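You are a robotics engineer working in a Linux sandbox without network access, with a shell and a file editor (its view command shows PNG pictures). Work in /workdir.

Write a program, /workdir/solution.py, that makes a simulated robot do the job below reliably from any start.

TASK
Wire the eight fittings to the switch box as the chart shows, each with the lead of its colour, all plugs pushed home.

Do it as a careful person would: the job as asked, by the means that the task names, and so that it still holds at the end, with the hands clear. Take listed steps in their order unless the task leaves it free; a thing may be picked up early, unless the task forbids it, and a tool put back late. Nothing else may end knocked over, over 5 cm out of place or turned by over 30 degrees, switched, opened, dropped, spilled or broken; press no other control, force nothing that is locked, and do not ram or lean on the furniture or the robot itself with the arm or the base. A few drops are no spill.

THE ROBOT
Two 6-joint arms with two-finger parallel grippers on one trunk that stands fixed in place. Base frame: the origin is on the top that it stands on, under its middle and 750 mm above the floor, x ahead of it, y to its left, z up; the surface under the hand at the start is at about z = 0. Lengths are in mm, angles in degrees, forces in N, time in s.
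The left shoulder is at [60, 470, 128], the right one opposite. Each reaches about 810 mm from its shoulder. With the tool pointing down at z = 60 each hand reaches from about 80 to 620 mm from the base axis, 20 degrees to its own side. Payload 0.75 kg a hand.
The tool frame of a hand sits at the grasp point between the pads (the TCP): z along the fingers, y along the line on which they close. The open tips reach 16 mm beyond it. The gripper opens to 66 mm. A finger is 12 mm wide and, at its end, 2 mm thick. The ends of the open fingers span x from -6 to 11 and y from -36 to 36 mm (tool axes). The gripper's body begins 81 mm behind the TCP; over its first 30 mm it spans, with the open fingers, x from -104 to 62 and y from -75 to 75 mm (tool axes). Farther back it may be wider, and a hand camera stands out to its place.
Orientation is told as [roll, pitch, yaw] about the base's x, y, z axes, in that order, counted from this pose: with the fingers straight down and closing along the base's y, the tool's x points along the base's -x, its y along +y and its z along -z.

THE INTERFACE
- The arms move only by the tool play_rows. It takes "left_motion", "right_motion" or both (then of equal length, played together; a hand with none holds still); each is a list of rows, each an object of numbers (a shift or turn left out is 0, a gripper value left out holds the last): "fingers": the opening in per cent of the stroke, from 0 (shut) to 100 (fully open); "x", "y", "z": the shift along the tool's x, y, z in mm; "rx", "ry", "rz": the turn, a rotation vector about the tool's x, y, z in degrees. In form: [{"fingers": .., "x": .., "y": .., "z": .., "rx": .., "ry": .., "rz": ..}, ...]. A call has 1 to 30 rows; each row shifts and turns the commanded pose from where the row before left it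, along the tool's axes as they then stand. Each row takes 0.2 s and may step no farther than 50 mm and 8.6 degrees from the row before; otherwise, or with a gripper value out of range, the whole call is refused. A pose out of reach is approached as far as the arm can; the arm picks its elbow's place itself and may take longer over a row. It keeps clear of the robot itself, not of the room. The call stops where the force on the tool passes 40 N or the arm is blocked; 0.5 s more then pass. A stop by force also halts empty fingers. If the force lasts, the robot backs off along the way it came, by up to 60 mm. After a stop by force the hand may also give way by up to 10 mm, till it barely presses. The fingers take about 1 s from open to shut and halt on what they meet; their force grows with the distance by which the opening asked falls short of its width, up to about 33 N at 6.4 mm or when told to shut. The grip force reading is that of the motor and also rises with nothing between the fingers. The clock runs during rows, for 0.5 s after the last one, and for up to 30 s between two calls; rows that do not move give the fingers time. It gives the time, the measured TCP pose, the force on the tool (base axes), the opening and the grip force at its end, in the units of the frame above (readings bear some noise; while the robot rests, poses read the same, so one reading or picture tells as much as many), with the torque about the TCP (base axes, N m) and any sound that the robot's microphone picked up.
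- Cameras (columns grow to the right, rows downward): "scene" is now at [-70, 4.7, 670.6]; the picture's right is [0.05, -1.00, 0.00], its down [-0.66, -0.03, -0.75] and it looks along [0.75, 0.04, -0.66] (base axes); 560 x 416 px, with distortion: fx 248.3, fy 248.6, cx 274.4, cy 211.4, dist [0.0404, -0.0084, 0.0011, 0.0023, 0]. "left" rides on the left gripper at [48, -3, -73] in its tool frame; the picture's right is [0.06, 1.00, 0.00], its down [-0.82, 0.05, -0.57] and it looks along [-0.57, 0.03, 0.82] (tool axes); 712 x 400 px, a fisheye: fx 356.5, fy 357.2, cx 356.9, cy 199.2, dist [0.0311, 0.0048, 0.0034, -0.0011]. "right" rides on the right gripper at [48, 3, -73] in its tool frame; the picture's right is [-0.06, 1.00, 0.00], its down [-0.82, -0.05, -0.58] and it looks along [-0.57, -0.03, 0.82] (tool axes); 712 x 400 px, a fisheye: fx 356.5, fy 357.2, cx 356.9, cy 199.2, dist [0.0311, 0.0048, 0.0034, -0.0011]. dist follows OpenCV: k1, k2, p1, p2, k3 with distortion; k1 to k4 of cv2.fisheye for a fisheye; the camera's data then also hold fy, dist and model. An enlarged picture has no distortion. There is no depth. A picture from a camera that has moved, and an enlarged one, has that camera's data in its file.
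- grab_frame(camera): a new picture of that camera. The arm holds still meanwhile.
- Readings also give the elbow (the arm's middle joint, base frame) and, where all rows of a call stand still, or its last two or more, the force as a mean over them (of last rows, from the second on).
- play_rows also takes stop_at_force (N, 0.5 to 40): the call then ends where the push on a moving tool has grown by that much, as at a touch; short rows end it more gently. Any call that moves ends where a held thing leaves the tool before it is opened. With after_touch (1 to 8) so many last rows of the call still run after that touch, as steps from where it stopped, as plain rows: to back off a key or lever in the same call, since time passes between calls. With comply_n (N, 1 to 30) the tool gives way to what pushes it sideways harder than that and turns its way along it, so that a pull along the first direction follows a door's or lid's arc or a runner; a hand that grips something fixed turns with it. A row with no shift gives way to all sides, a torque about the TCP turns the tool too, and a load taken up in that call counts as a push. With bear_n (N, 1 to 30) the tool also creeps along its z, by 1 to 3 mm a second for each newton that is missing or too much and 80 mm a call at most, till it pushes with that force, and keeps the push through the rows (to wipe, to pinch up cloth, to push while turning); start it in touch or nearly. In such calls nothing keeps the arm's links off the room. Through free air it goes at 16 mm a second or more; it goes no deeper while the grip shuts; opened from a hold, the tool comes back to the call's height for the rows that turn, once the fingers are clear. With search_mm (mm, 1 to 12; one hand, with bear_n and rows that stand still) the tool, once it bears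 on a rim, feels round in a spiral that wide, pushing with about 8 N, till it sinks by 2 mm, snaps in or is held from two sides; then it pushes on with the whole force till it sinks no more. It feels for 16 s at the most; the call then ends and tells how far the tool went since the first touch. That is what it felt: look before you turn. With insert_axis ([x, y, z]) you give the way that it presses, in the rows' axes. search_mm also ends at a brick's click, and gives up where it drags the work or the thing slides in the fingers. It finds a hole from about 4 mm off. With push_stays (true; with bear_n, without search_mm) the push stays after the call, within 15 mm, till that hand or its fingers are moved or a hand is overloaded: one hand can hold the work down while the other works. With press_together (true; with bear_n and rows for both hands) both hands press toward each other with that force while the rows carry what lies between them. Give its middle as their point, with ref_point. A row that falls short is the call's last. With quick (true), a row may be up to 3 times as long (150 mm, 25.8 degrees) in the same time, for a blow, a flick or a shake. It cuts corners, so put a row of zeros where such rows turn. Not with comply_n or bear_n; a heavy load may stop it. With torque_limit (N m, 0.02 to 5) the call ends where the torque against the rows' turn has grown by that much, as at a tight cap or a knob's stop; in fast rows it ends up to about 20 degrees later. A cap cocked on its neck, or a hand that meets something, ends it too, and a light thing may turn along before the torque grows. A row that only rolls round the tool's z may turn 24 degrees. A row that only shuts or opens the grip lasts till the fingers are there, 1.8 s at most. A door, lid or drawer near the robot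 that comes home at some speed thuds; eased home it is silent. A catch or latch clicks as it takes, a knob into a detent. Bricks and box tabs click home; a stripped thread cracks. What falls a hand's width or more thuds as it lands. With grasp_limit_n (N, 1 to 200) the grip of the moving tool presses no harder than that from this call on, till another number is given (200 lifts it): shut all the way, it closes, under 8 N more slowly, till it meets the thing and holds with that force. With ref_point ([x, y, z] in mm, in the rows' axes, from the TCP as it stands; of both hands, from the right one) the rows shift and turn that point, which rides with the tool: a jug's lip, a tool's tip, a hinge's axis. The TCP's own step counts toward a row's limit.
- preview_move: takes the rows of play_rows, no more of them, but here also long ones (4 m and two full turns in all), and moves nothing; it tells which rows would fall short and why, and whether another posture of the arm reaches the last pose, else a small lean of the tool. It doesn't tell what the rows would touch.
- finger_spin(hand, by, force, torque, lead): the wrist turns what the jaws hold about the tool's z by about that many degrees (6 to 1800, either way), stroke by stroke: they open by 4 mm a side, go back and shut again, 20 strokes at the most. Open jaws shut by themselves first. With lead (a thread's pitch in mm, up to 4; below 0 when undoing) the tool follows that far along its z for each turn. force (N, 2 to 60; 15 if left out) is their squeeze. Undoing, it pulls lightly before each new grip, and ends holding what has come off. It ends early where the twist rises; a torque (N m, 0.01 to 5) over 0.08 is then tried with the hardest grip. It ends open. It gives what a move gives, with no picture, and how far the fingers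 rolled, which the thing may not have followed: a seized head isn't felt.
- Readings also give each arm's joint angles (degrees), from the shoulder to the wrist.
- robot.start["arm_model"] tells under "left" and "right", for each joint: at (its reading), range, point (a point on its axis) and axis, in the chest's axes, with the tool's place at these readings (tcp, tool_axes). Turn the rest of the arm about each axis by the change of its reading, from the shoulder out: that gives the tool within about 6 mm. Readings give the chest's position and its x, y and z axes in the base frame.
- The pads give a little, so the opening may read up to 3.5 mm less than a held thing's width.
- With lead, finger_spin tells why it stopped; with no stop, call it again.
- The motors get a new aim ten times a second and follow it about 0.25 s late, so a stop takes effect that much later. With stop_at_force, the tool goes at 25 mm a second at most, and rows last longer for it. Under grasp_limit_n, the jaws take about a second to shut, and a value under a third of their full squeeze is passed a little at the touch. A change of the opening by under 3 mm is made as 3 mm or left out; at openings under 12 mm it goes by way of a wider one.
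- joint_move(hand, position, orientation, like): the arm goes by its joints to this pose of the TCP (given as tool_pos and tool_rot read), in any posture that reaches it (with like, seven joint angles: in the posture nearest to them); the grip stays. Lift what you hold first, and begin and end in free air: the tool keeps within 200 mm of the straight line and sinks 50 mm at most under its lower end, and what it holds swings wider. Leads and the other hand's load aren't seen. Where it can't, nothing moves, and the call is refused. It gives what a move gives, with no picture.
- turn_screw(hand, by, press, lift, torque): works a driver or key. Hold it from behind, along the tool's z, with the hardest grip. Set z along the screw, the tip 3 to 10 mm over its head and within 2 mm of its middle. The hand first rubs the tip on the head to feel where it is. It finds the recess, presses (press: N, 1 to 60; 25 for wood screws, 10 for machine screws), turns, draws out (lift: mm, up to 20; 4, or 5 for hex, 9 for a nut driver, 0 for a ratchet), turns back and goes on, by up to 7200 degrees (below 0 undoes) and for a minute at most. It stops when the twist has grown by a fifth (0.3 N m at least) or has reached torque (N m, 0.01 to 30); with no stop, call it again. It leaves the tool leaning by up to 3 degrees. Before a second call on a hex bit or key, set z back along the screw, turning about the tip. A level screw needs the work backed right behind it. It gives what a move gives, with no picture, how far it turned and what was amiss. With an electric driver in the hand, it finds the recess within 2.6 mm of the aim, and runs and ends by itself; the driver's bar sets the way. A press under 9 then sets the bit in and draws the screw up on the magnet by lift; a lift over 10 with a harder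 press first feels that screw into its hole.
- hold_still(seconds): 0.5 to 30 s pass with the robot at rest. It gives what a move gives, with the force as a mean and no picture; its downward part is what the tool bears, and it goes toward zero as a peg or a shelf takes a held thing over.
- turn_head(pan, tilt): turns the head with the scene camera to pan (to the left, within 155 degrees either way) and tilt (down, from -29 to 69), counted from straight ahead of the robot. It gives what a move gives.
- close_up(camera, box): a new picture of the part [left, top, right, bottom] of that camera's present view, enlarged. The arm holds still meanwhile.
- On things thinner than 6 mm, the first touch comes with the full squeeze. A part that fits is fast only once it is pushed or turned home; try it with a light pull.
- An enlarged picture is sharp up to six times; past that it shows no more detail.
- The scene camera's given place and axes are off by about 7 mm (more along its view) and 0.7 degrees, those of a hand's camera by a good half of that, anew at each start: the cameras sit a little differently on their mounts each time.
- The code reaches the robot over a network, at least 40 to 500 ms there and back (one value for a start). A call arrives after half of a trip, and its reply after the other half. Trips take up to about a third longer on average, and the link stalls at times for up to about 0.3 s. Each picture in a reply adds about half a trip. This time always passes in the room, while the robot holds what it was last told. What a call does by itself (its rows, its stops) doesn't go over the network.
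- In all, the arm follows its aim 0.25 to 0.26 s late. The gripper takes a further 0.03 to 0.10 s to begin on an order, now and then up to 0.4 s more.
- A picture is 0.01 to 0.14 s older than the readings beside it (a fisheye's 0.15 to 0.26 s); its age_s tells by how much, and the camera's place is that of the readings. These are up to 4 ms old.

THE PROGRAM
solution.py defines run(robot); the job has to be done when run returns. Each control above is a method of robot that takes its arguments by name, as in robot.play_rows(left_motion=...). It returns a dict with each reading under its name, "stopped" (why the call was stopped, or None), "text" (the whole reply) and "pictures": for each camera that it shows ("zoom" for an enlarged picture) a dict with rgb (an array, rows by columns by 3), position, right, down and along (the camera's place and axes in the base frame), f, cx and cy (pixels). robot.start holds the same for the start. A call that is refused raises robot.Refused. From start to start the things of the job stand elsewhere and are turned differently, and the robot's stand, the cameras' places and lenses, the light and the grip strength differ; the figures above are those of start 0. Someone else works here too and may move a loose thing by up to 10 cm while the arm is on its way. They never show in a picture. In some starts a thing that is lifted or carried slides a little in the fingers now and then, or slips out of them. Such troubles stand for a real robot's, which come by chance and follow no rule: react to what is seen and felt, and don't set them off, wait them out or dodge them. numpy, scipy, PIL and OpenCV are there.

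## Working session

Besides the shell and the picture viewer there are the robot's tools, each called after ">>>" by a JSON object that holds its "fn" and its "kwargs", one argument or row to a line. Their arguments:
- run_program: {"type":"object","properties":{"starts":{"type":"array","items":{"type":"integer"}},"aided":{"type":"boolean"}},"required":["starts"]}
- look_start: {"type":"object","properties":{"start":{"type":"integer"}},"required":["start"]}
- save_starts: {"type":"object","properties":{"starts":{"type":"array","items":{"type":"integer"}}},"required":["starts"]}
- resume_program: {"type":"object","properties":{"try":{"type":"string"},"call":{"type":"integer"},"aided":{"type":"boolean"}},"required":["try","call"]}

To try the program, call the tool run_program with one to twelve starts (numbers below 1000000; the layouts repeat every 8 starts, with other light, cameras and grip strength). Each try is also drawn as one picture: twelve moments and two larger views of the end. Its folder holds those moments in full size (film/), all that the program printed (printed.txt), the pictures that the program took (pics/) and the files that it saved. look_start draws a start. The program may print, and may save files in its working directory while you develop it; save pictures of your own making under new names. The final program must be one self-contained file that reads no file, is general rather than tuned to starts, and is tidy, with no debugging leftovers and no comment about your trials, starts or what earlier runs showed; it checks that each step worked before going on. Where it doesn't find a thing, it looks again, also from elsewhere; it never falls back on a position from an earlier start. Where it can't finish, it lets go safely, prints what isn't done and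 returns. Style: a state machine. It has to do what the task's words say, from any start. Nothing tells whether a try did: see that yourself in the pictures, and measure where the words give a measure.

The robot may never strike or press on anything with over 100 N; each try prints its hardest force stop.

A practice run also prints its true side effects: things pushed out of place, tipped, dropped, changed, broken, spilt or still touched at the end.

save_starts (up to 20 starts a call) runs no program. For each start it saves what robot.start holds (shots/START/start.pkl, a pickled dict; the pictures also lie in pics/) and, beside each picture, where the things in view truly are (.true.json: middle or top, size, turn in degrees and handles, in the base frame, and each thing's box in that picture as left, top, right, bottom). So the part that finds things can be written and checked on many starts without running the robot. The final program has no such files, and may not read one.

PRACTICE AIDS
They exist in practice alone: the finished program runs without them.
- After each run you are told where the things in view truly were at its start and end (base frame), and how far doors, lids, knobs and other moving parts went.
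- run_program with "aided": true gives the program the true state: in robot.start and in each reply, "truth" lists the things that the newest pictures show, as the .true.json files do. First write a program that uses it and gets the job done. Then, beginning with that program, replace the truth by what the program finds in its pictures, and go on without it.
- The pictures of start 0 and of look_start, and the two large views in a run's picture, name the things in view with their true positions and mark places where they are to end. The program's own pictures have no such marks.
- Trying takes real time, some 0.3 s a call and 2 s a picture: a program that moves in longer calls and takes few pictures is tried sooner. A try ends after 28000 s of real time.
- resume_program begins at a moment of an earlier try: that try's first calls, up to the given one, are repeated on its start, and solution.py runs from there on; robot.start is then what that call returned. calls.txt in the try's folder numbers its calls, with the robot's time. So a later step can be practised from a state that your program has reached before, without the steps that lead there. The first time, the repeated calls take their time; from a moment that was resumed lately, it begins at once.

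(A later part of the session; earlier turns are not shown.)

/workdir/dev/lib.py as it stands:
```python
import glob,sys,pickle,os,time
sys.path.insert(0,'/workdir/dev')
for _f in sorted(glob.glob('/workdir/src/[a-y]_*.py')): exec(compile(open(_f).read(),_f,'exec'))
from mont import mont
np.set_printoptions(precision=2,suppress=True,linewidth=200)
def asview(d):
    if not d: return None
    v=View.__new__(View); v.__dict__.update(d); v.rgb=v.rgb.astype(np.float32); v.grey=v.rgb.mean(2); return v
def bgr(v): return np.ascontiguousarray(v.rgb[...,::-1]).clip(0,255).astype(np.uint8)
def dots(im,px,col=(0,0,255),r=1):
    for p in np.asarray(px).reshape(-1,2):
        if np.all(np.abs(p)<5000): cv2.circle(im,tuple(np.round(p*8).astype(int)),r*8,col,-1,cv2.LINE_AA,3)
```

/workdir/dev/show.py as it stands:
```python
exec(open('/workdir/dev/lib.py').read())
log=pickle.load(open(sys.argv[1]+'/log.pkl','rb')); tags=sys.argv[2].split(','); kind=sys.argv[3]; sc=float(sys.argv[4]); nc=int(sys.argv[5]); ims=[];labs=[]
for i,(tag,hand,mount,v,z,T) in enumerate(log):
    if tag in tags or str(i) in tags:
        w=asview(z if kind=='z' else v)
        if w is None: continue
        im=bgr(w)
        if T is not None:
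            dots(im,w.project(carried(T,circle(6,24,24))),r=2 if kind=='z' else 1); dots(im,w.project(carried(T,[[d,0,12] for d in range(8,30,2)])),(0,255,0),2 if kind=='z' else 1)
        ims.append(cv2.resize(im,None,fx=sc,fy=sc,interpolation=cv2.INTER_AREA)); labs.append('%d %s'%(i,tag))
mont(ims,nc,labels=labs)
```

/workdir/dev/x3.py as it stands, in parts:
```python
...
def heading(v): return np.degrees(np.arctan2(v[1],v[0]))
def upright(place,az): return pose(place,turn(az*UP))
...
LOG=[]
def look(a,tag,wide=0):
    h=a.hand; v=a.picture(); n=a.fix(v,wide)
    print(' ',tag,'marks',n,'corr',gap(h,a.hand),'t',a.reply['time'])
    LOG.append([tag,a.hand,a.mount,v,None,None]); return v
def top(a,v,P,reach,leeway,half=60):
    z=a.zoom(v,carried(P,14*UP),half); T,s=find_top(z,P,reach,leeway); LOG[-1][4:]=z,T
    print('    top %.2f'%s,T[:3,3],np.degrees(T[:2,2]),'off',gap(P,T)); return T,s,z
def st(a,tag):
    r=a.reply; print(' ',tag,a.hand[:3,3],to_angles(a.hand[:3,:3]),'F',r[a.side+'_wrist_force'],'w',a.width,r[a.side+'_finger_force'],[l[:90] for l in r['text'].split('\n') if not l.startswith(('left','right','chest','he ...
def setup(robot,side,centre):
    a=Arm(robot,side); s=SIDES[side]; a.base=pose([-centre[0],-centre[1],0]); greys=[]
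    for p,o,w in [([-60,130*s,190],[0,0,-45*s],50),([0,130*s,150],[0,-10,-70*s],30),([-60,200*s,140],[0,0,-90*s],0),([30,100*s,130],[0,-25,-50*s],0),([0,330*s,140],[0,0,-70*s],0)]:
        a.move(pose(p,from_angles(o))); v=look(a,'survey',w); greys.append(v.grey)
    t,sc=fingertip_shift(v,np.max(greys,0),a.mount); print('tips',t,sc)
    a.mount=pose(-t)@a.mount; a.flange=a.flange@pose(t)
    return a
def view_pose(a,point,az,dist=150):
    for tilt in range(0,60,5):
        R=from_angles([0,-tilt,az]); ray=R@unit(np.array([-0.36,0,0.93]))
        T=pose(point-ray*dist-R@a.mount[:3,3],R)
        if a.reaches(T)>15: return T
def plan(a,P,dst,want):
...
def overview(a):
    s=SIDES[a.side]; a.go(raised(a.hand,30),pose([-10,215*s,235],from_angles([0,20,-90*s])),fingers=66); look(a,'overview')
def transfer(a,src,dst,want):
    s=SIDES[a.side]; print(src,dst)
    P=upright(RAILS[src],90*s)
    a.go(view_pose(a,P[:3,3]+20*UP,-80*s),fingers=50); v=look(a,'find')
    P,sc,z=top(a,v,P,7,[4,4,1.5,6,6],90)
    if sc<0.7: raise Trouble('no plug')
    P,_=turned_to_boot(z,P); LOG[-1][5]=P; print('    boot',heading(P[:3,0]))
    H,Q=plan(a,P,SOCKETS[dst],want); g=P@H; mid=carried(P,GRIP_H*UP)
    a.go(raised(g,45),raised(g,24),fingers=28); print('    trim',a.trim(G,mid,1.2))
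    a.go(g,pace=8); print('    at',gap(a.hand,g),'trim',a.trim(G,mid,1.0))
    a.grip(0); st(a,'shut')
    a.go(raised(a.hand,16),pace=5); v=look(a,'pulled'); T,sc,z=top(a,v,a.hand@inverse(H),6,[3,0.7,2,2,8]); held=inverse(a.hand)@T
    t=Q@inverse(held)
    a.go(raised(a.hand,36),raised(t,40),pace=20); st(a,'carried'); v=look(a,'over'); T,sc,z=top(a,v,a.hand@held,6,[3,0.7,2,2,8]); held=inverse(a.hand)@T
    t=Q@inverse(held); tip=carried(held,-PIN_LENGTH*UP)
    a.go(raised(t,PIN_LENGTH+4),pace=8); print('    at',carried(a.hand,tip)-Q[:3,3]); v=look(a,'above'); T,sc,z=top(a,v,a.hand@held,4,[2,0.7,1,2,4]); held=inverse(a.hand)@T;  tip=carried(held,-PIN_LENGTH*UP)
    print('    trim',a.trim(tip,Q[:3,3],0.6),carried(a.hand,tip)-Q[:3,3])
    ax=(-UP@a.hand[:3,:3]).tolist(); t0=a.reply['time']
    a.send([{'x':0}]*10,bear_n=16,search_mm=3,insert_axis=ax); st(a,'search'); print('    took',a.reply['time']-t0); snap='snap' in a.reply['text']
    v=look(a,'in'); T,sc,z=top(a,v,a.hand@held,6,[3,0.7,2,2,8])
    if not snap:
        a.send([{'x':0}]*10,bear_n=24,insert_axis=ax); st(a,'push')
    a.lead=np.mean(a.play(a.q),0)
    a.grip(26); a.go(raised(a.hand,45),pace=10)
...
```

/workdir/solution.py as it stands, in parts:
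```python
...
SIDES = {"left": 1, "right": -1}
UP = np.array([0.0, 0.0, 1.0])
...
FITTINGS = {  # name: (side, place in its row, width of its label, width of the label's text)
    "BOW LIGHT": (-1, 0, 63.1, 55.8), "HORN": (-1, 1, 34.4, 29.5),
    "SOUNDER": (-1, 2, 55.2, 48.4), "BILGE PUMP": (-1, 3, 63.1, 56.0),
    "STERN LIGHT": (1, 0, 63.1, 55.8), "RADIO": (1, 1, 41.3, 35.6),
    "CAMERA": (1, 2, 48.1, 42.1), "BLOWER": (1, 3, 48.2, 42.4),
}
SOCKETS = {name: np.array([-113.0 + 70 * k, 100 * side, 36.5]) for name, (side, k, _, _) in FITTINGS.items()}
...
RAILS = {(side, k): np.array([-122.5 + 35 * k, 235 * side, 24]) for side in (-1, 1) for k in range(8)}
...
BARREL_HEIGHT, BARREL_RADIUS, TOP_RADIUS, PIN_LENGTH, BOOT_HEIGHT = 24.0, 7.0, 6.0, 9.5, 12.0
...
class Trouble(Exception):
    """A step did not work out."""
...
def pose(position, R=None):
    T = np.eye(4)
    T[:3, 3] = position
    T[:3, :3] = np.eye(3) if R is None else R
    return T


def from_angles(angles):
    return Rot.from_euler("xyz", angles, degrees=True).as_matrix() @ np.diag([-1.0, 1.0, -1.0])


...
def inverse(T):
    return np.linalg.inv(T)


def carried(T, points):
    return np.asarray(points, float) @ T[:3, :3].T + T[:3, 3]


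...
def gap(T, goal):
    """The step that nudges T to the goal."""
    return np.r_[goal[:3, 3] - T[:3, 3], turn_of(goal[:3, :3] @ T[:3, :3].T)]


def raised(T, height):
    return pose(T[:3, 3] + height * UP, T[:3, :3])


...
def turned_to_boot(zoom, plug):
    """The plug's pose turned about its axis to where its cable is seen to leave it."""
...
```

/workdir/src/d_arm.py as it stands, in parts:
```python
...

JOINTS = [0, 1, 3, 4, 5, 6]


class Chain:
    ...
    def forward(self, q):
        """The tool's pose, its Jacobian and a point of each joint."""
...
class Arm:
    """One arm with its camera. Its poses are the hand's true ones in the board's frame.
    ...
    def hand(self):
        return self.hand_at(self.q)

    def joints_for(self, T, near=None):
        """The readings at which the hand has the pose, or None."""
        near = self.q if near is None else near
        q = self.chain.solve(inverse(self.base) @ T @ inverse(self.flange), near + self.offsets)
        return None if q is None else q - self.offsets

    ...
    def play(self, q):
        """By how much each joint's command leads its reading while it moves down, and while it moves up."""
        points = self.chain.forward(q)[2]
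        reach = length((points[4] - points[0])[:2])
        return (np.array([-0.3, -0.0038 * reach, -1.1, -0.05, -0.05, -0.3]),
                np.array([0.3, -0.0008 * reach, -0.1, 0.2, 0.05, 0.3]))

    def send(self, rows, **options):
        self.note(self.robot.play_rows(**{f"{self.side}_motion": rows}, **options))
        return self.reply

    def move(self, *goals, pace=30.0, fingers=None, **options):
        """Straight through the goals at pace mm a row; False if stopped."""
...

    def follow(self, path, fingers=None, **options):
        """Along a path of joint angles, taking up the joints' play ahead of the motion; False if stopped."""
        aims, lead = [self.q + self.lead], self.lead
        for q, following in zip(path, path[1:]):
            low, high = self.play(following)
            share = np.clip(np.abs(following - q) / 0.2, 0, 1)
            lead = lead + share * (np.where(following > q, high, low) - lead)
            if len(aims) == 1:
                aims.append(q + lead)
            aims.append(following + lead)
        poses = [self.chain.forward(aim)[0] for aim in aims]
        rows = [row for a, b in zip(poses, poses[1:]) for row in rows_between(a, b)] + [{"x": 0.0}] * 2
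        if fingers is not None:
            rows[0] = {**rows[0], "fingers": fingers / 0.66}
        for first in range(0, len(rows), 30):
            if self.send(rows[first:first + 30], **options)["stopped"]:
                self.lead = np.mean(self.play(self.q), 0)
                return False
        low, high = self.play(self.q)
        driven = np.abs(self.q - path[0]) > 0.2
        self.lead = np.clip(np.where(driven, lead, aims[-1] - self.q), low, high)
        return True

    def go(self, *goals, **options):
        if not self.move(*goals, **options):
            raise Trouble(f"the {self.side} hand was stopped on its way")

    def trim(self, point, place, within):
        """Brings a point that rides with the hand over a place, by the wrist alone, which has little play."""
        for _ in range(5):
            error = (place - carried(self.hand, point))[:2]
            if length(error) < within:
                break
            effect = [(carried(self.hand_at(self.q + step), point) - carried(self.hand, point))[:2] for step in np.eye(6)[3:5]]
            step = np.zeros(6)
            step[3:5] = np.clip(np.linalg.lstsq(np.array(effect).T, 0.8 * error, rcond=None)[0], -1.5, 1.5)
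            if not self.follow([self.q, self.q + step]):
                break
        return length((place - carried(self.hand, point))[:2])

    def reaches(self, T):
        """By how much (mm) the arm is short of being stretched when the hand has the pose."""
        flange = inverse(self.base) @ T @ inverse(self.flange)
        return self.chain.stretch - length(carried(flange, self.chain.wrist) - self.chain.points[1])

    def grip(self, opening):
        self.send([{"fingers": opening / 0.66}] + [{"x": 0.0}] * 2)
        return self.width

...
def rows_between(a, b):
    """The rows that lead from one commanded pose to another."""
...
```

View /workdir/tmp/m.png

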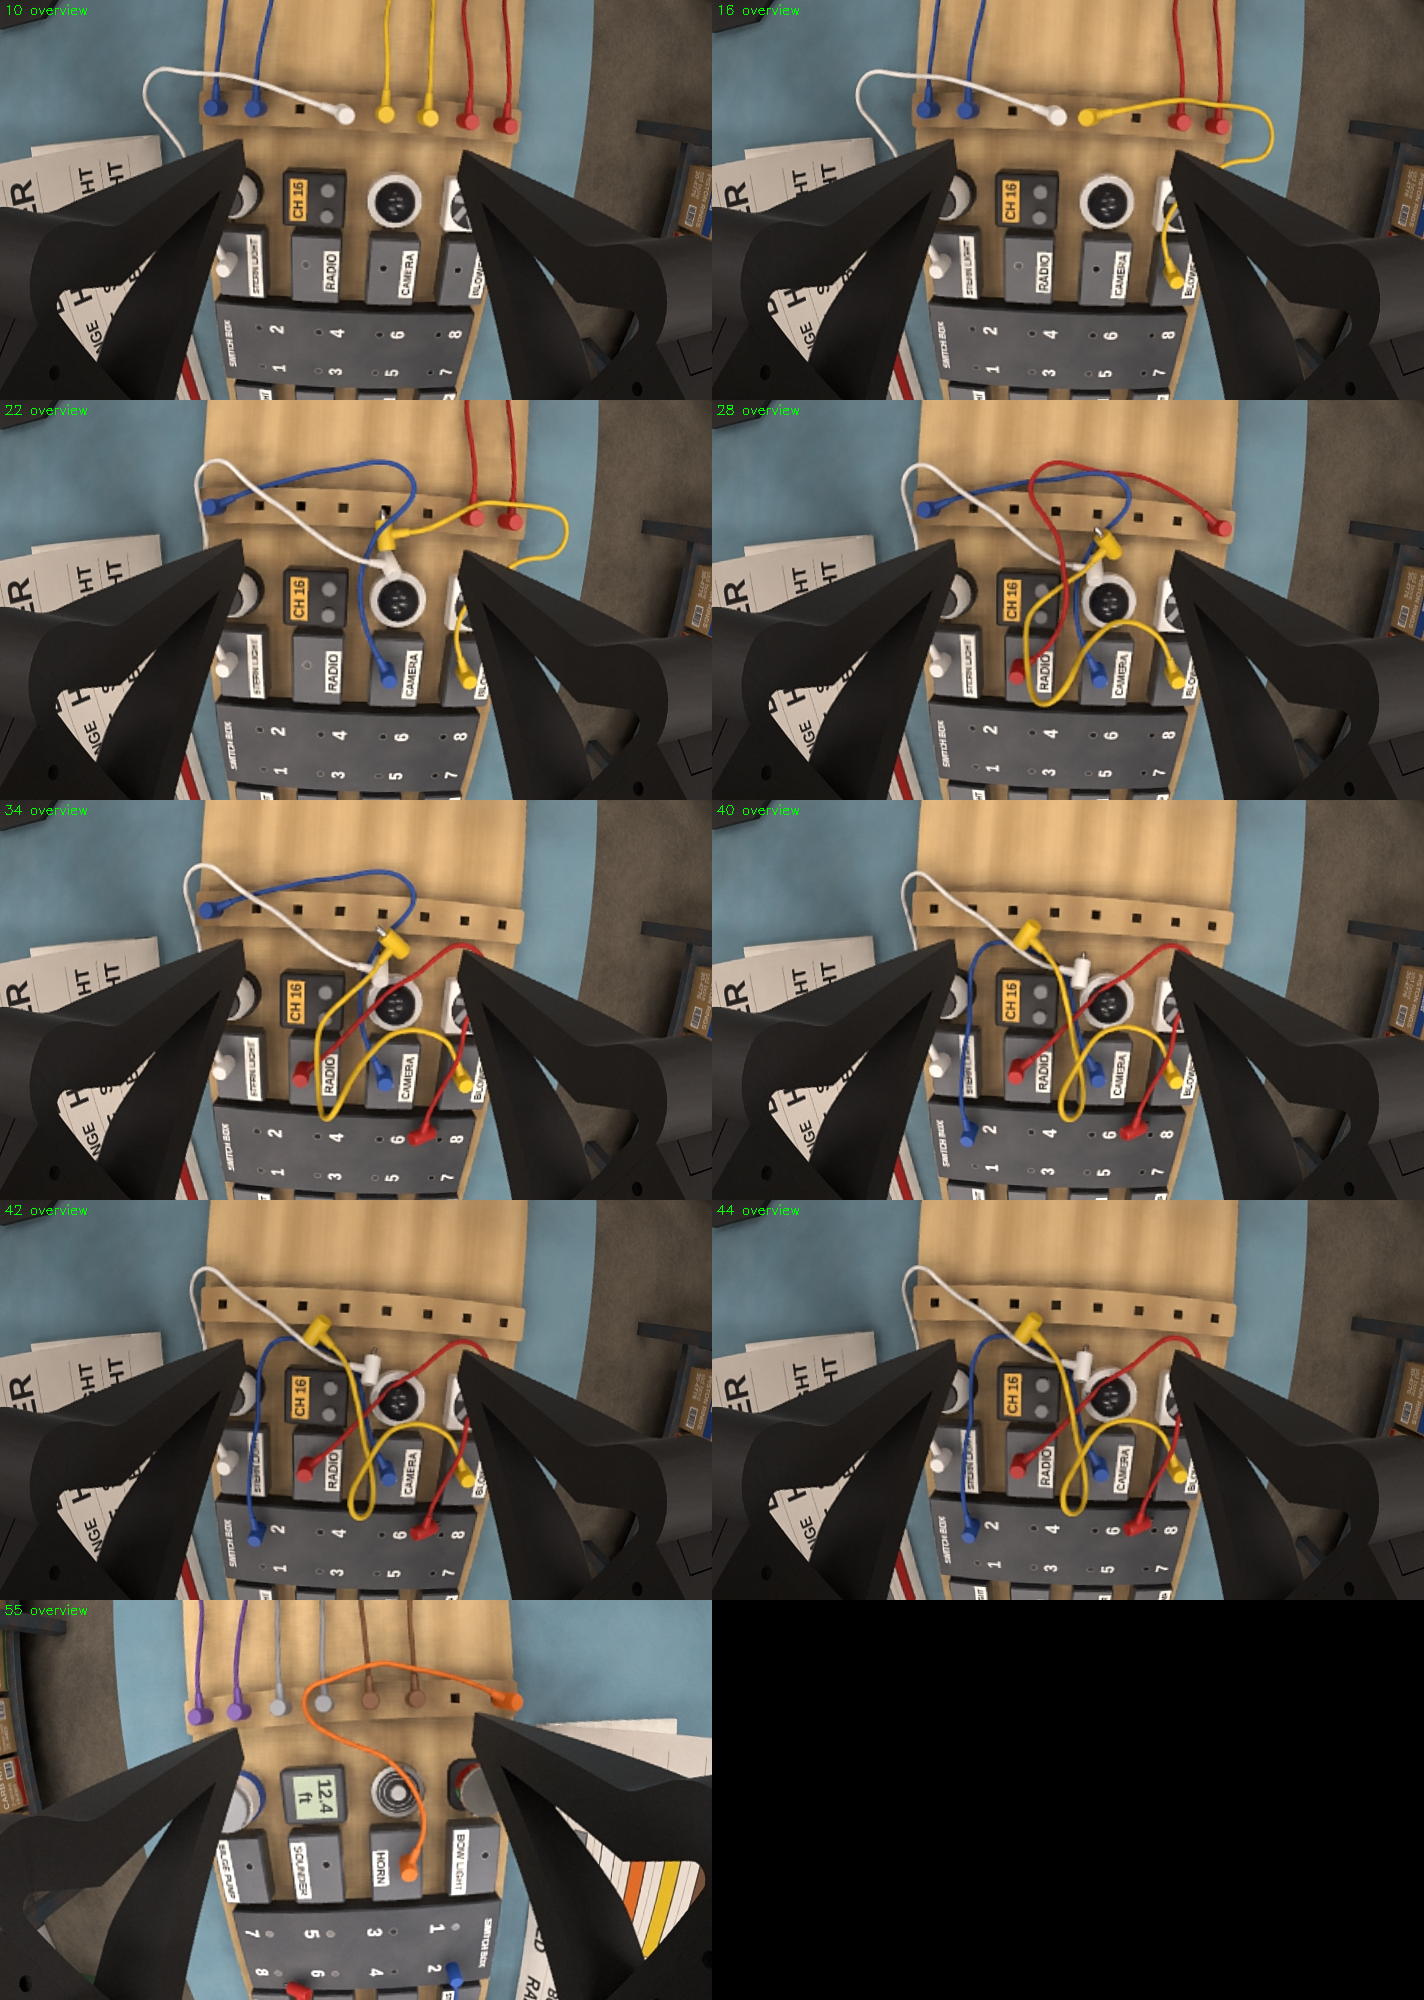

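```bash
cd /workdir; python3 - <<'E'
p='src/d_arm.py'; s=open(p).read()
a=s.index("    def follow("); b=s.index("    def go(")
s=s[:a]+'''    def follow(self, path, fingers=None, **options):
        """Along a path of joint angles, taking up the joints' play ahead of the motion; False if stopped."""
        low, high = self.play(self.q)
        slack = 0.25 * (high - low) * (np.ptp(path, axis=0) < 0.02)
        aims, lead = [], np.clip(self.lead, low + slack, high - slack)
        for q, following in zip(path, path[1:]):
            low, high = self.play(following)
            share = np.clip(np.abs(following - q) / 0.2, 0, 1)
            lead = lead + share * (np.where(following > q, high, low) - lead)
            aims += [q + lead] * (not aims) + [following + lead]
        if not self.aim(aims, fingers, **options):
            return False
        driven = np.abs(self.q - path[0]) > 0.2
        self.lead = np.clip(np.where(driven, lead, self.lead), *self.play(self.q))
        return True

    def aim(self, aims, fingers=None, **options):
        """Commands these joint angles one after the other; False if stopped."""
        poses = [self.chain.forward(aim)[0] for aim in [self.q + self.lead, *aims]]
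        rows = [row for a, b in zip(poses, poses[1:]) for row in rows_between(a, b)] + [{"x": 0.0}] * 2
        if fingers is not None:
            rows[0] = {**rows[0], "fingers": fingers / 0.66}
        for first in range(0, len(rows), 30):
            if self.send(rows[first:first + 30], **options)["stopped"]:
                self.lead = np.mean(self.play(self.q), 0)
                return False
        self.lead = aims[-1] - self.q
        return True

    def press(self, point, depth, force):
        """Pushes a point that rides with the hand straight down by the depth, and on with the force."""
        goal = self.joints_for(raised(self.hand, -depth))
        if goal is None:
            raise Trouble(f"the {self.side} arm cannot reach that far")
        T, jacobian, _ = self.chain.forward(self.q + self.offsets)
        lever = T[:3, :3] @ carried(self.flange, point)
        torque = np.degrees(jacobian[:3].T) @ -UP + jacobian[3:].T @ np.cross(lever, -UP)
        bend = np.degrees(force * torque / 1000 / STIFFNESS)
        low, high = self.play(self.q)
        lead = (low + high) / 2 + np.clip(bend / 0.5, -1, 1) * (high - low) / 2
        self.dbg=(goal+lead,torque*force/1000,jacobian)
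        return self.aim([self.q + lead + share * (goal - self.q + bend) for share in np.linspace(0, 1, 9)])

    def relax(self):
        self.aim([self.q + np.mean(self.play(self.q), 0)])

'''+s[b:]
s=s.replace('JOINTS = [0, 1, 3, 4, 5, 6]\n','JOINTS = [0, 1, 3, 4, 5, 6]\nSTIFFNESS = np.array([43.0, 265, 227, 78, 37, 10])  # N m per radian\n')
open(p,'w').write(s)

p='dev/x3.py'; s=open(p).read()
a=s.index("def transfer")
s=s[:a]+'''def highest(a,T,lift):
    while lift>0 and a.reaches(raised(T,lift))<5: lift-=5
    return raised(T,lift)
def transfer(a,src,dst,want,first):
    s=SIDES[a.side]; print(src,dst)
    P=upright(RAILS[src],90*s)
    a.go(view_pose(a,P[:3,3]+20*UP,-80*s),fingers=50); v=look(a,'find')
    P,sc,z=top(a,v,P,7,[4,4,1.5,6,6],90)
    if sc<0.7: raise Trouble('no plug')
    P,_=turned_to_boot(z,P); LOG[-1][5]=P; print('    boot',heading(P[:3,0]))
    H,Q=plan(a,P,SOCKETS[dst],want); g=P@H; mid=carried(P,GRIP_H*UP)
    a.go(raised(g,45),raised(g,24),fingers=28); a.trim(G,mid,1.2)
    a.go(g,pace=8); print('    at',gap(a.hand,g),'trim',a.trim(G,mid,1.0))
    a.grip(0); st(a,'shut')
    a.go(raised(a.hand,16),pace=5); v=look(a,'pulled'); T,sc,z=top(a,v,a.hand@inverse(H),6,[3,0.7,2,2,8]); held=inverse(a.hand)@T
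    t=Q@inverse(held); Z=84 if first else 105
    up=highest(a,a.hand,Z-T[2,3]); over=highest(a,t,Z-36.5); via=over.copy(); via[1,3]=185*s
    a.go(up,via,over,pace=20); st(a,'carried'); v=look(a,'over'); T,sc,z=top(a,v,a.hand@held,6,[3,0.7,2,2,8]); held=inverse(a.hand)@T
    t=Q@inverse(held); tip=carried(held,-PIN_LENGTH*UP)
    a.go(raised(t,PIN_LENGTH+4),pace=8); print('    at',carried(a.hand,tip)-Q[:3,3]); v=look(a,'above')
    print('    trim',a.trim(tip,Q[:3,3],0.6),carried(a.hand,tip)-Q[:3,3])
    a.go(raised(a.hand,-(carried(a.hand,tip)-Q[:3,3])[2]-7),pace=3); st(a,'enter'); print('    tip',carried(a.hand,tip)-Q[:3,3])
    v=look(a,'in'); T,sc,z=top(a,v,a.hand@held,6,[3,0.7,2,2,8])
    for F in (14,20,26):
        a.press(tip,max(0,(carried(a.hand,tip)-Q[:3,3])[2]+PIN_LENGTH),F); st(a,'press %d'%F)
        J=a.dbg[2]; W=-np.array(a.reply[a.side+'_wrist_force']); M=-np.array(a.reply[a.side+'_ft_torque'])
        print('    tau',np.round(np.degrees(J[:3].T)@W/1000+J[3:].T@M,2).tolist(),'want',a.dbg[1].round(2).tolist(),'defl',(a.q+a.lead-a.dbg[0]).round(2).tolist(),'tip',carried(a.hand,tip)-Q[:3,3])
        if 'snap' in a.reply['text']: break
    a.relax(); st(a,'relaxed')
    v=look(a,'home'); T,sc,z=top(a,v,a.hand@held,6,[3,0.7,2,2,8])
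    a.grip(26); a.go(highest(a,a.hand,45),pace=10)
def aim_for(dst,other):
    p,o=SOCKETS[dst],SOCKETS[other]; s=np.sign(p[1]); away=np.sign(p[0]-o[0])
    if dst in FITTINGS: return heading([0.45*away,s])
    gaps=np.array([-148,-78,-8,62,132.]); g=gaps[np.argmin(np.abs(gaps-(p[0]+(10 if abs(p[0]-o[0])<100 else -10)*away)))]
    return heading([g+8*away-p[0],74*s])
def run(robot):
    o=Arm(robot,'right'); o.move(pose([340,-330,280],from_angles([0,0,0])))
    try:
      for side,jobs in (('left',[(0,'2',1,'CAMERA'),(7,'8',6,'RADIO'),(2,'STERN LIGHT',3,'6'),(5,'BLOWER',4,'4')]),('right',[(0,'HORN',1,'5'),(7,'SOUNDER',6,'1'),(2,'3',3,'BILGE PUMP'),(4,'BOW LIGHT',5,'7')])):
        a=setup(robot,side,(460,25)); s=SIDES[side]
        for k1,d1,k2,d2 in jobs:
          for k,dst,other in((k1,d1,d2),(k2,d2,d1)):
            try: transfer(a,(s,k),dst,aim_for(dst,other),k==k1); overview(a)
            except Trouble as e: print('TROUBLE',e); a.grip(40); a.move(highest(a,a.hand,50))
        a.move(pose([-100,350*s,280],from_angles([0,0,-45*s])))
    finally:
        sm=lambda v:v and {**v.__dict__,'rgb':v.rgb.astype(np.uint8),'grey':0}
        pickle.dump([(t,h,m,sm(v),sm(z),T) for t,h,m,v,z,T in LOG],open('log.pkl','wb'))
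'''
s=s.replace("a.go(raised(a.hand,30),pose([-10,215*s,235],from_angles([0,20,-90*s])),fingers=66)","a.go(pose([-10,215*s,235],from_angles([0,20,-90*s])),fingers=66)")
s=s.replace("'head','time')","'head','time','stops so')")
open(p,'w').write(s)
E
cat src/[a-e]_*.py dev/x3.py > solution.py; python3 -c "import solution"
```

```text
(no output)
```

>>> {"fn": "run_program", "kwargs": {
  "starts": [4]
}}

```text
start 4: the program ran to its end; ended at 566 s after 378 calls; force stops 0; side effects: none; picture: runs/017_start4/film.png
truly, at the start (base frame, mm): grey lead middle [495.0, -306.0, 21.0]; grey plug middle [512.0, -217.0, 31.0], turned -90.0 degrees; grey plug middle [478.0, -217.0, 31.0], turned -90.0 degrees; orange lead middle [355.0, -306.0, 21.0]; orange plug middle [372.0, -217.0, 31.0], turned -90.0 degrees; orange plug middle [338.0, -217.0, 31.0], turned -90.0 degrees; purple lead middle [565.0, -306.0, 21.0]; purple plug middle [582.0, -217.0, 31.0], turned -90.0 degrees; purple plug middle [548.0, -217.0, 31.0], turned -90.0 degrees; brown lead middle [425.0, -306.0, 21.0]; brown plug middle [442.0, -217.0, 31.0], turned -90.0 degrees; brown plug middle [408.0, -217.0, 31.0], turned -90.0 degrees; white lead middle [425.0, 356.0, 21.0]; white plug middle [443.0, 267.0, 31.0], turned 90.0 degrees; white plug middle [407.0, 267.0, 31.0], turned 90.0 degrees; red lead middle [565.0, 356.0, 21.0]
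truly, at the end (base frame, mm): grey lead middle [436.0, -110.0, 57.0]; grey plug middle [548.0, -7.0, 43.0], turned -113.0 degrees; grey plug middle [344.0, -81.0, 43.0], turned -114.0 degrees; orange lead middle [339.0, -115.0, 47.0]; orange plug middle [391.0, -174.0, 24.0], turned 114.0 degrees; orange plug middle [414.0, -81.0, 43.0], turned -114.0 degrees; purple lead middle [473.0, -168.0, 33.0]; purple plug middle [489.0, -81.0, 43.0], turned -77.0 degrees; purple plug middle [558.0, -190.0, 30.0], turned 149.0 degrees; brown lead middle [385.0, -127.0, 40.0]; brown plug middle [456.0, -222.0, 35.0], turned 151.0 degrees; brown plug middle [430.0, -8.0, 43.0], turned -90.0 degrees; white lead middle [413.0, 172.0, 44.0]; white plug middle [488.0, 57.0, 44.0], turned 112.0 degrees; white plug middle [346.0, 132.0, 46.0], turned 111.0 degrees; red lead middle [484.0, 148.0, 40.0]
384059212899 [-0.3  0.3  4. ]
  enter [-112.   -96.9   68.8] [-0.4 -1.4 65.6] F [-1.7, -1.4, 7.3] w 12.5 32.8 []
    tip [-0.1  0.6 -2.5]
  in marks 3 corr [ 0.1 -0.1 -0.  -0.   0.   0. ] t 496.3
    top 0.92 [-113.3  -99.8   43.5] [0.5 1.1] off [-0.2 -0.3  0.1 -0.9  0.6 -0. ]
  press 14 [-111.9  -97.2   61.4] [-0.4 -1.3 65.7] F [-3.4, -2.1, 23.1] w 12.5 33.0 ['heard: snap']
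    tau [-0.71, 11.04, 5.5, -0.29, -0.81, -0.03] want [0.0, 6.9, 4.05, 0.03, 0.03, 0.0] defl [0.0, 1.49, 1.02, 0.02, 0.05, 0.0] tip [ -0.    0.3 -10. ]
  relaxed [-111.9  -97.1   61.4] [-0.3 -1.4 65.7] F [-1.9, -2.6, 3.4] w 12.5 33.4 []
  home marks 3 corr [ 0. -0.  0.  0.  0.  0.] t 501.5
    top 0.92 [-113.2 -100.    36.1] [0.5 1.2] off [-0.2 -0.4  0.1 -1.1  0.5 -0. ]
TROUBLE the right arm cannot reach that far
(-1, 5) 7
  find marks 9 corr [-0.2  0.6 -0.2 -0.   0.  -0. ] t 512.5
    top 0.99 [  51.3 -232.5   24.9] [-2.2 -4.5] off [-1.2  2.5  0.9  4.5 -2.3  0. ]
    boot -159.1097609312303
  plan (np.float64(3.5249161332489622), 35, -10, -10) (np.float64(180.04417981592275), np.float64(20.626157042852924))
    at [ 0.6  2.9  0.3 -0.  -0.2 -0.1] trim 0.9486244540250267
  shut [  48.5 -236.5   47.3] [  7.  -37.7   5.8] F [-1.6, -1.2, 2.4] w 12.6 33.1 []
  pulled marks 0 corr [0. 0. 0. 0. 0. 0.] t 527.9
    top 0.94 [  51.4 -233.5   37.7] [ 0.4 -3.8] off [-0.6 -0.3 -0.2 -2.   2.1  0.2]
  carried [ 82.6 -23.8 127.7] [  1.6 -37.5  54.6] F [-4.3, -2.5, -1.0] w 12.6 32.8 []
  over marks 6 corr [ 0.3 -0.3  0.4  0.   0.  -0.1] t 534.1
    top 1.00 [ 83.7 -22.2 105. ] [ 0. -0.] off [-0.2 -0.2 -0.1  0.1  0.2  0. ]
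    at [ 1.2 -2.4  4.3]
  above marks 5 corr [ 0.2  0.1 -0.   0.1 -0.  -0. ] t 537.8
    trim 1.3062099074290174 [-0.1 -1.3  4.2]
  enter [ 90.2 -27.9  67.1] [  3.5 -37.9  52.5] F [-4.7, -4.7, 9.9] w 12.6 33.0 []
    tip [ 0.5  0.6 -2. ]
  in marks 6 corr [ 0.1  0.1  0.1  0.  -0.  -0. ] t 547.9
    top 0.95 [ 90.4 -25.7  44.3] [ 2.  -0.9] off [-0.3 -0.2  0.1 -0.4  1.1  0. ]
  press 14 [ 89.5 -28.3  59.5] [  3.4 -37.5  52.9] F [5.8, 4.1, 20.4] w 12.6 33.3 ['heard: snap']
    tau [0.71, 14.4, 9.97, -0.6, 3.52, 0.06] want [0.0, 9.56, 5.8, -0.53, 1.58, -0.01] defl [0.0, 2.07, 1.46, -0.39, 2.44, -0.04] tip [-0.4  0.1 -9.6]
  relaxed [ 89.7 -27.9  59.5] [  3.3 -37.5  53. ] F [-1.5, -0.1, -0.6] w 12.6 33.5 []
  home marks 7 corr [ 0.1 -0.1 -0.1 -0.   0.   0.1] t 553.3
    top 0.97 [ 90.  -25.9  36.4] [ 1.5 -1.1] off [-0.1  0.   0.1  0.3  0.5  0. ]
TROUBLE the right arm cannot reach that far
```

```bash
cd /workdir; grep -E "^\(|TROU|enter|press|tau|boot|top 0\.[0-7]|tip |plan|trim [0-9.]* \[" runs/017_start4/printed.txt | sed 's/np.float64//g; s/\(\.[0-9][0-9]\)[0-9]*/\1/g' | cut -c1-170; python3 dev/show.py runs/017_start4 overview v 1 2
```

```text
(1, 0) 2
    boot 90.00
  plan ((0.0), 0, 0, 0) ((220.32), (55.74))
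    trim 2.01 [ 0.8 -1.9  3.8]
  enter [-90.4  22.1  63.9] [  0.2   0.3 -93.1] F [-2.2, 2.2, 9.7] w 12.5 33.2 []
    tip [ 0.1 -0.5 -4.2]
  press 14 [-90.1  22.6  58.3] [  0.2   0.2 -93. ] F [-0.6, 2.1, 23.8] w 12.5 33.0 ['heard: snap']
    tau [0.39, 12.13, 6.22, 0.13, -0.6, -0.02] want [0.0, 7.31, 4.07, 0.03, -0.02, 0.0] defl [0.0, 1.58, 1.03, 0.02, -0.03, 0.0] tip [ 0.4 -0.1 -9.8]
(1, 1) CAMERA
    top 0.36 [-87.1 246.2  32.3] [ -5.6 -22.5] off [ 0.4 11.2  8.3 23.1 -5.7  0. ]
TROUBLE no plug
(1, 7) 8
    boot 90.00
  plan ((1.80), 25, 10, 0) ((66.80), (21.33))
    trim 0.36 [ 0.1 -0.3  1.2]
  enter [90.1 25.9 64.8] [  0.1 -25.  -64.9] F [-0.9, 0.6, 7.9] w 12.6 33.1 []
    tip [ 0.2  0.1 -2.9]
  press 14 [89.9 25.5 57.9] [ -0.2 -24.8 -64.6] F [3.1, -4.2, 16.0] w 12.6 32.7 ['heard: snap']
    tau [-0.67, 10.69, 7.15, -0.84, 2.16, 0.01] want [0.0, 8.99, 5.24, -0.53, 1.03, -0.0] defl [0.0, 1.94, 1.32, -0.39, 1.6, -0.0] tip [-0.1 -0.2 -9.8]
(1, 6) RADIO
    top 0.68 [ 77.4 218.6  22.1] [ 9.8 16.9] off [-10.1 -16.4  -1.9 -17.3  10.    0. ]
TROUBLE no plug
(1, 2) STERN LIGHT
    boot 90.00
  plan ((0.0), 0, 0, 0) ((170.02), (126.51))
    trim 0.34 [-0.3 -0.   2.2]
  enter [-112.4   97.5   65.5] [  0.6  -1.1 -65.8] F [-1.4, 1.8, 8.2] w 12.5 33.5 []
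    tip [ 0.  -0.1 -2.7]
  press 14 [-112.4   97.8   60.9] [  0.5  -1.3 -65.8] F [-0.8, 1.6, 21.1] w 12.5 33.3 []
    tau [0.2, 9.24, 5.22, 0.02, -0.37, -0.04] want [0.0, 6.28, 3.91, 0.02, 0.06, 0.0] defl [0.0, 1.36, 0.99, 0.02, 0.09, 0.0] tip [-0.   0.  -7.3]
  press 20 [-112.2   98.    60.1] [  0.4  -1.7 -65.5] F [0.4, 2.7, 27.9] w 12.6 33.1 []
    tau [0.92, 12.33, 7.09, 0.17, -0.3, -0.04] want [0.0, 8.98, 5.56, 0.02, 0.1, 0.0] defl [0.0, 1.94, 1.4, 0.02, 0.15, 0.0] tip [ 0.3  0.  -8.1]
  press 26 [-112.2   99.1   57.9] [  0.1  -1.8 -65.3] F [-0.3, 1.7, 29.1] w 12.7 33.0 ['heard: snap']
    tau [0.37, 12.92, 7.59, -0.09, -0.15, -0.01] want [0.0, 11.67, 7.25, 0.01, 0.16, 0.0] defl [0.0, 2.52, 1.83, 0.01, 0.25, 0.0] tip [  0.1   0.9 -10.3]
(1, 3) 6
    boot 162.00
  plan ((0.56), 15, 0, 0) ((195.07), (31.71))
    trim 0.38 [ 0.1 -0.4  2.6]
  enter [31.1 24.1 68.6] [ -0.4 -16.4 -67.9] F [-2.5, 2.0, 6.4] w 12.5 32.9 []
    tip [ 1.5 -2.2 -1. ]
  press 14 [30.4 24.8 59.3] [ -0.7 -15.9 -67.7] F [-0.1, 0.8, 19.2] w 12.5 32.9 ['heard: snap']
    tau [0.27, 11.54, 6.59, -0.43, 0.91, 0.01] want [0.0, 8.42, 4.89, -0.35, 0.72, 0.0] defl [0.0, 1.82, 1.23, -0.26, 1.12, 0.0] tip [  0.6  -1.2 -10.4]
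(1, 5) BLOWER
    boot 89.99
  plan ((1.60), 20, 20, 10) ((135.63), (25.43))
    trim 0.26 [-0.3 -0.   2.3]
  enter [96.7 99.8 65.9] [  0.7 -22.2 -84.8] F [-2.5, 2.2, 3.4] w 12.5 33.2 []
    tip [ 0.3  0.1 -2.7]
  press 14 [ 96.7 100.   57.2] [  0.6 -22.4 -84.3] F [6.3, -4.3, 15.1] w 12.1 32.9 ['heard: snap']
    tau [0.09, 9.73, 7.11, -1.05, 2.23, 0.11] want [0.0, 8.39, 4.79, -0.84, 0.56, 0.0] defl [0.0, 1.81, 1.21, -0.62, 0.87, 0.0] tip [  0.2   0.2 -11.4]
(1, 4) 4
    boot 18.01
  plan ((0.17), 5, 10, 0) ((105.89), (34.78))
    trim 0.21 [ 0.  -0.2  1.5]
  enter [-30.9  23.5  63.7] [  0.4  -4.3 -90.4] F [0.2, -0.8, 8.2] w 12.6 33.4 []
    tip [-0.3  0.  -4.3]
  press 14 [-30.4  23.   57.9] [  0.5  -4.3 -90.5] F [2.8, -2.1, 18.1] w 12.6 32.6 ['heard: snap']
    tau [0.43, 10.28, 6.35, -0.08, 0.83, 0.01] want [0.0, 7.82, 4.32, -0.11, 0.16, 0.0] defl [0.0, 1.69, 1.09, -0.08, 0.25, 0.0] tip [  0.3  -0.5 -10. ]
(-1, 0) HORN
    boot -90.02
  plan ((0.0), 0, 0, 0) ((181.62), (41.15))
    trim 0.50 [0.4 0.3 3.3]
  enter [-41.9 -97.3  67.2] [ 0.8 -0.7 65.9] F [-1.4, -1.6, 8.8] w 12.5 33.1 []
    tip [-0.5  0.  -2.8]
  press 14 [-41.5 -97.5  60.6] [ 0.9 -0.7 65.8] F [-3.0, -2.9, 19.4] w 12.5 32.8 ['heard: snap']
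    tau [-0.11, 10.18, 4.7, -0.04, -0.84, -0.03] want [0.0, 7.51, 4.12, -0.02, -0.03, -0.0] defl [0.0, 1.62, 1.04, -0.02, -0.04, -0.0] tip [-0.2 -0.2 -9.4]
(-1, 1) 5
    top 0.36 [ -85.1 -238.8   26.8] [-7.3  5.9] off [ 2.4 -3.8  2.8 -5.9 -7.3  0. ]
TROUBLE no plug
(-1, 7) SOUNDER
    boot -89.99
  plan ((0.93), 15, -10, -10) ((21.83), (26.39))
    trim 0.53 [-0.  -0.5  1.3]
  enter [ 26.5 -98.4  66.9] [ -0.1 -15.7  94.3] F [-1.5, -0.2, 9.0] w 12.6 33.1 []
    tip [-0.4  0.3 -2.7]
  press 14 [ 26.7 -98.9  60. ] [  0.  -15.6  94.1] F [1.2, -0.6, 15.8] w 12.6 32.8 ['heard: snap']
    tau [0.78, 9.37, 5.41, -0.33, 0.67, -0.0] want [0.0, 8.19, 4.6, -0.59, 0.4, 0.0] defl [0.0, 1.77, 1.16, -0.44, 0.62, 0.0] tip [-0.3 -0.3 -9.6]
TROUBLE the right arm cannot reach that far
(-1, 6) 1
    top 0.70 [  83.2 -246.7   45.4] [20.  12.5] off [ -4.3 -11.7  21.4 -12.9  20.6   0. ]
TROUBLE no plug
(-1, 2) 3
    boot -89.97
  plan ((0.83), 15, -10, -10) ((179.08), (24.90))
    trim 1.52 [-1.3 -0.8  3.1]
  enter [-29.  -25.3  68.1] [  2.1 -19.1  79.7] F [-0.1, -1.3, 9.1] w 12.6 33.1 []
    tip [-0.   0.1 -2.9]
  press 14 [-29.2 -25.9  61.4] [  2.3 -19.   79.7] F [3.5, 4.1, 18.3] w 12.6 33.3 ['heard: snap']
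    tau [0.12, 11.32, 7.62, -0.67, 1.94, 0.02] want [0.0, 8.4, 4.86, -0.56, 0.67, -0.0] defl [0.0, 1.82, 1.23, -0.41, 1.04, -0.02] tip [-0.4 -0.6 -9.6]
TROUBLE the right arm cannot reach that far
(-1, 3) BILGE PUMP
    top 0.47 [ -17.7 -250.1   40.3] [-5.  23.8] off [ -0.2 -15.1  16.3 -24.6  -5.1   0. ]
TROUBLE no plug
(-1, 4) BOW LIGHT
    boot -89.98
  plan ((0.0), 0, 0, 0) ((85.72), (82.70))
    trim 0.42 [-0.3  0.3  4. ]
  enter [-112.   -96.9   68.8] [-0.4 -1.4 65.6] F [-1.7, -1.4, 7.3] w 12.5 32.8 []
    tip [-0.1  0.6 -2.5]
  press 14 [-111.9  -97.2   61.4] [-0.4 -1.3 65.7] F [-3.4, -2.1, 23.1] w 12.5 33.0 ['heard: snap']
    tau [-0.71, 11.04, 5.5, -0.29, -0.81, -0.03] want [0.0, 6.9, 4.05, 0.03, 0.03, 0.0] defl [0.0, 1.49, 1.02, 0.02, 0.05, 0.0] tip [ -0.    0.3 -10. ]
TROUBLE the right arm cannot reach that far
(-1, 5) 7
    boot -159.10
  plan ((3.52), 35, -10, -10) ((180.04), (20.62))
    trim 1.30 [-0.1 -1.3  4.2]
  enter [ 90.2 -27.9  67.1] [  3.5 -37.9  52.5] F [-4.7, -4.7, 9.9] w 12.6 33.0 []
    tip [ 0.5  0.6 -2. ]
  press 14 [ 89.5 -28.3  59.5] [  3.4 -37.5  52.9] F [5.8, 4.1, 20.4] w 12.6 33.3 ['heard: snap']
    tau [0.71, 14.4, 9.97, -0.6, 3.52, 0.06] want [0.0, 9.56, 5.8, -0.53, 1.58, -0.01] defl [0.0, 2.07, 1.46, -0.39, 2.44, -0.04] tip [-0.4  0.1 -9.6]
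TROUBLE the right arm cannot reach that far
```

View /workdir/tmp/m.png

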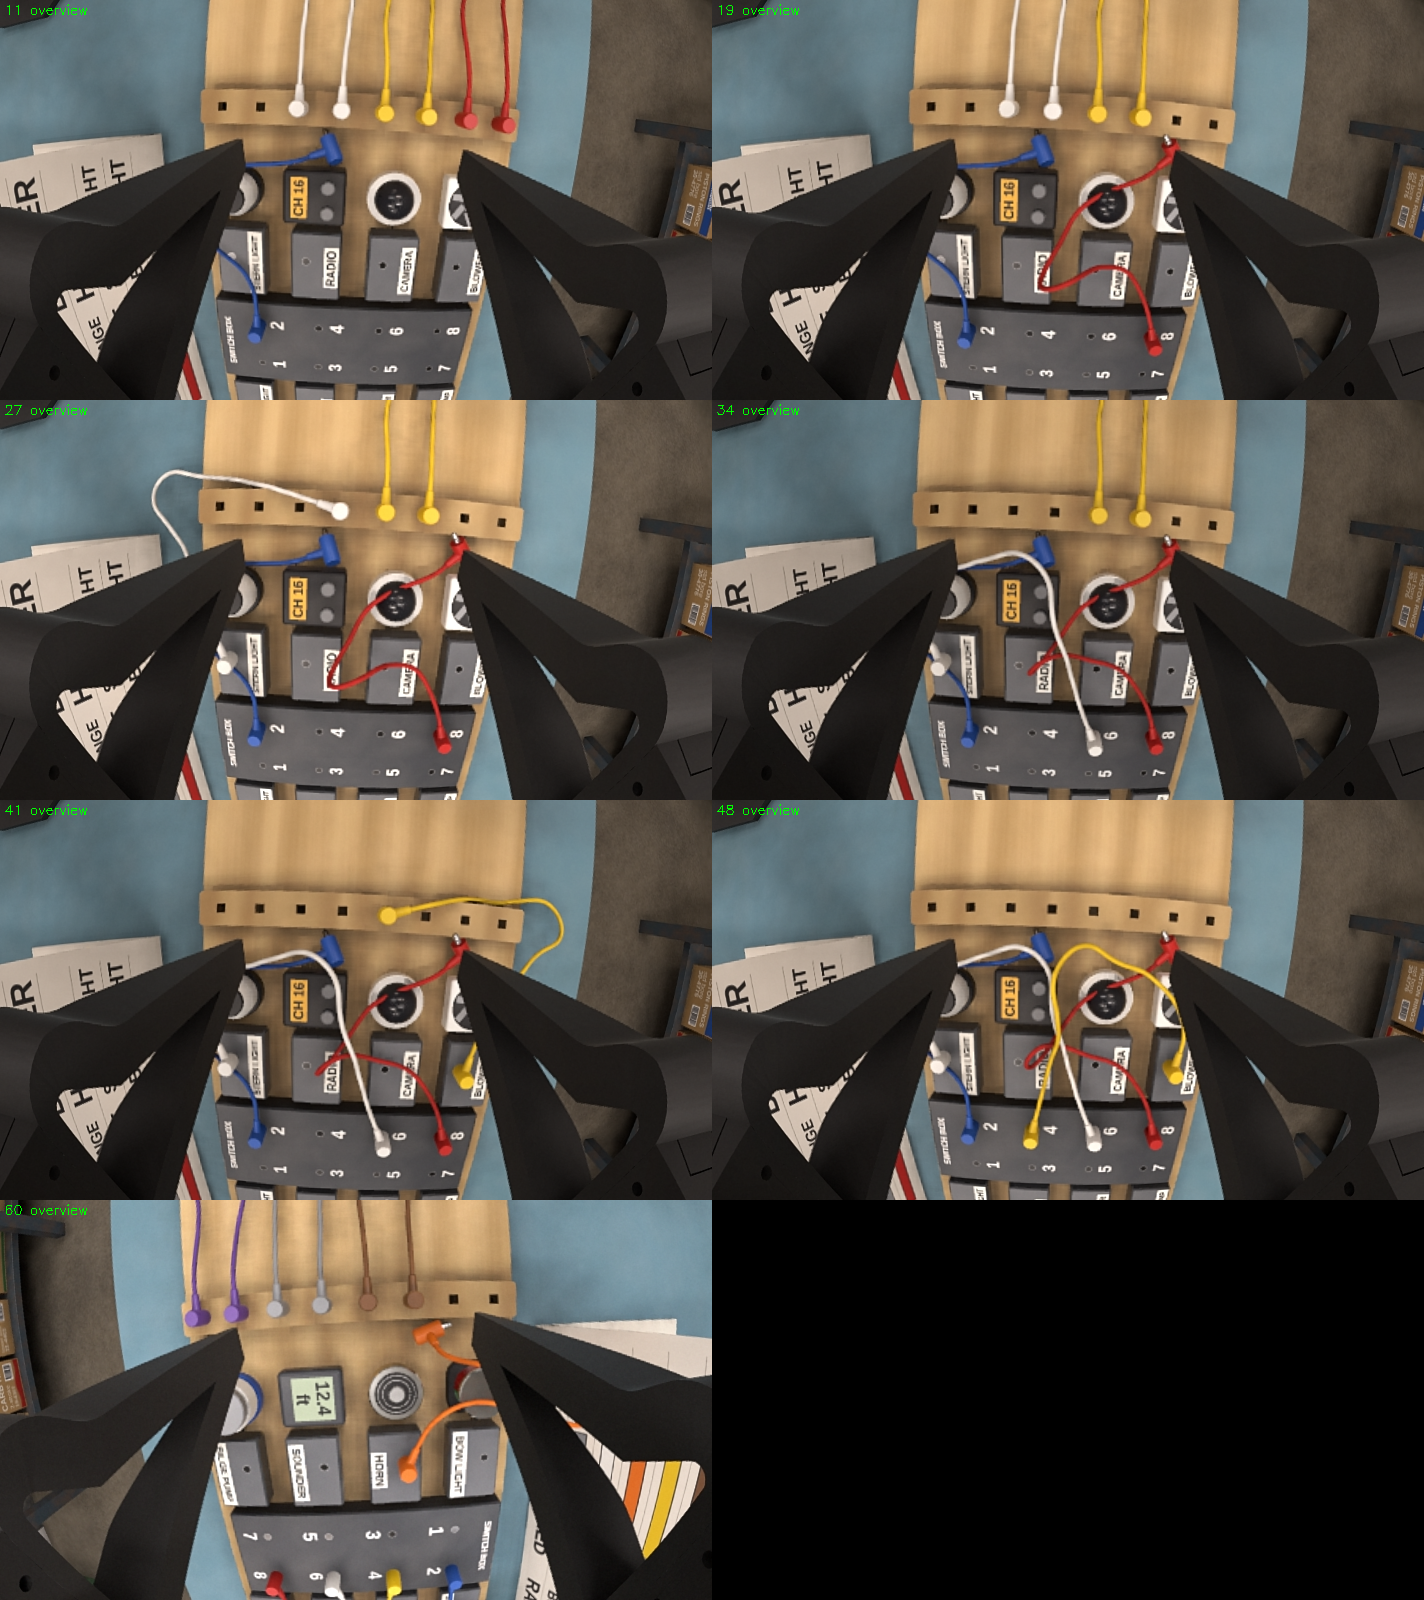

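```bash
cd /workdir; for r in 014_start4 015_start4 016_start4 017_start4; do ls -l --time-style=full-iso runs/$r runs/$r/pics | awk '{print $7,$9}' | sort | awk 'NF==2' | sed -n '1p;$p' | tr '\n' ' '; ls runs/$r/pics | grep -c png; done; ls -l --time-style=full-iso runs/017_start4/pics/*.png | awk '{print substr($7,1,8),$9}' | sed 's/runs.*pics.//' | sed -n '1,30p' | tr '\n' ' '; grep -A3 -E "^\(1, 3\)|^\(1, 4\)|^\(-1, 5\)" runs/017_start4/printed.txt | grep top; nproc; uptime
```

```text
00:00:00.000000000 000_left.json 03:25:19.561885002 film 54
00:00:00.000000000 000_left.json 03:32:48.641903943 film 3
00:00:00.000000000 000_left.json 03:50:10.913947905 film 106
00:00:00.000000000 000_left.json 04:12:18.374003895 film 151
00:00:00 000_left.png 00:00:00 000_right.png 00:00:00 000_scene.png 00:00:00 004_left.png 00:00:00 006_left.png 00:00:00 009_left.png 00:00:00 011_left.png 00:00:00 014_left.png 00:00:00 016_left.png 00:00:00 017_zoom.png 00:00:00 025_left.png 00:00:00 026_zoom.png 00:00:00 029_left.png 00:00:00 030_zoom.png 00:00:00 032_left.png 00:00:00 041_left.png 00:00:00 042_zoom.png 00:00:00 046_left.png 00:00:00 047_zoom.png 00:00:00 052_left.png 00:00:00 055_left.png 00:00:00 056_zoom.png 00:00:00 061_left.png 00:00:00 062_zoom.png 00:00:00 075_left.png 00:00:00 076_zoom.png 00:00:00 079_left.png 00:00:00 080_zoom.png 00:00:00 082_left.png 00:00:00 088_left.png     top 1.00 [-17.7 233.5  25.5] [-0.4  1.2] off [-0.2 -1.5  1.5 -1.2 -0.4  0. ]
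    top 0.99 [ 19.3 233.   25.2] [-1.3  1.2] off [ 1.8 -2.   1.2 -1.2 -1.3  0. ]
    top 0.99 [  51.3 -232.5   24.9] [-2.2 -4.5] off [-1.2  2.5  0.9  4.5 -2.3  0. ]
2
 04:13:52 up  1:35,  0 users,  load average: 0.00, 0.00, 0.00
```

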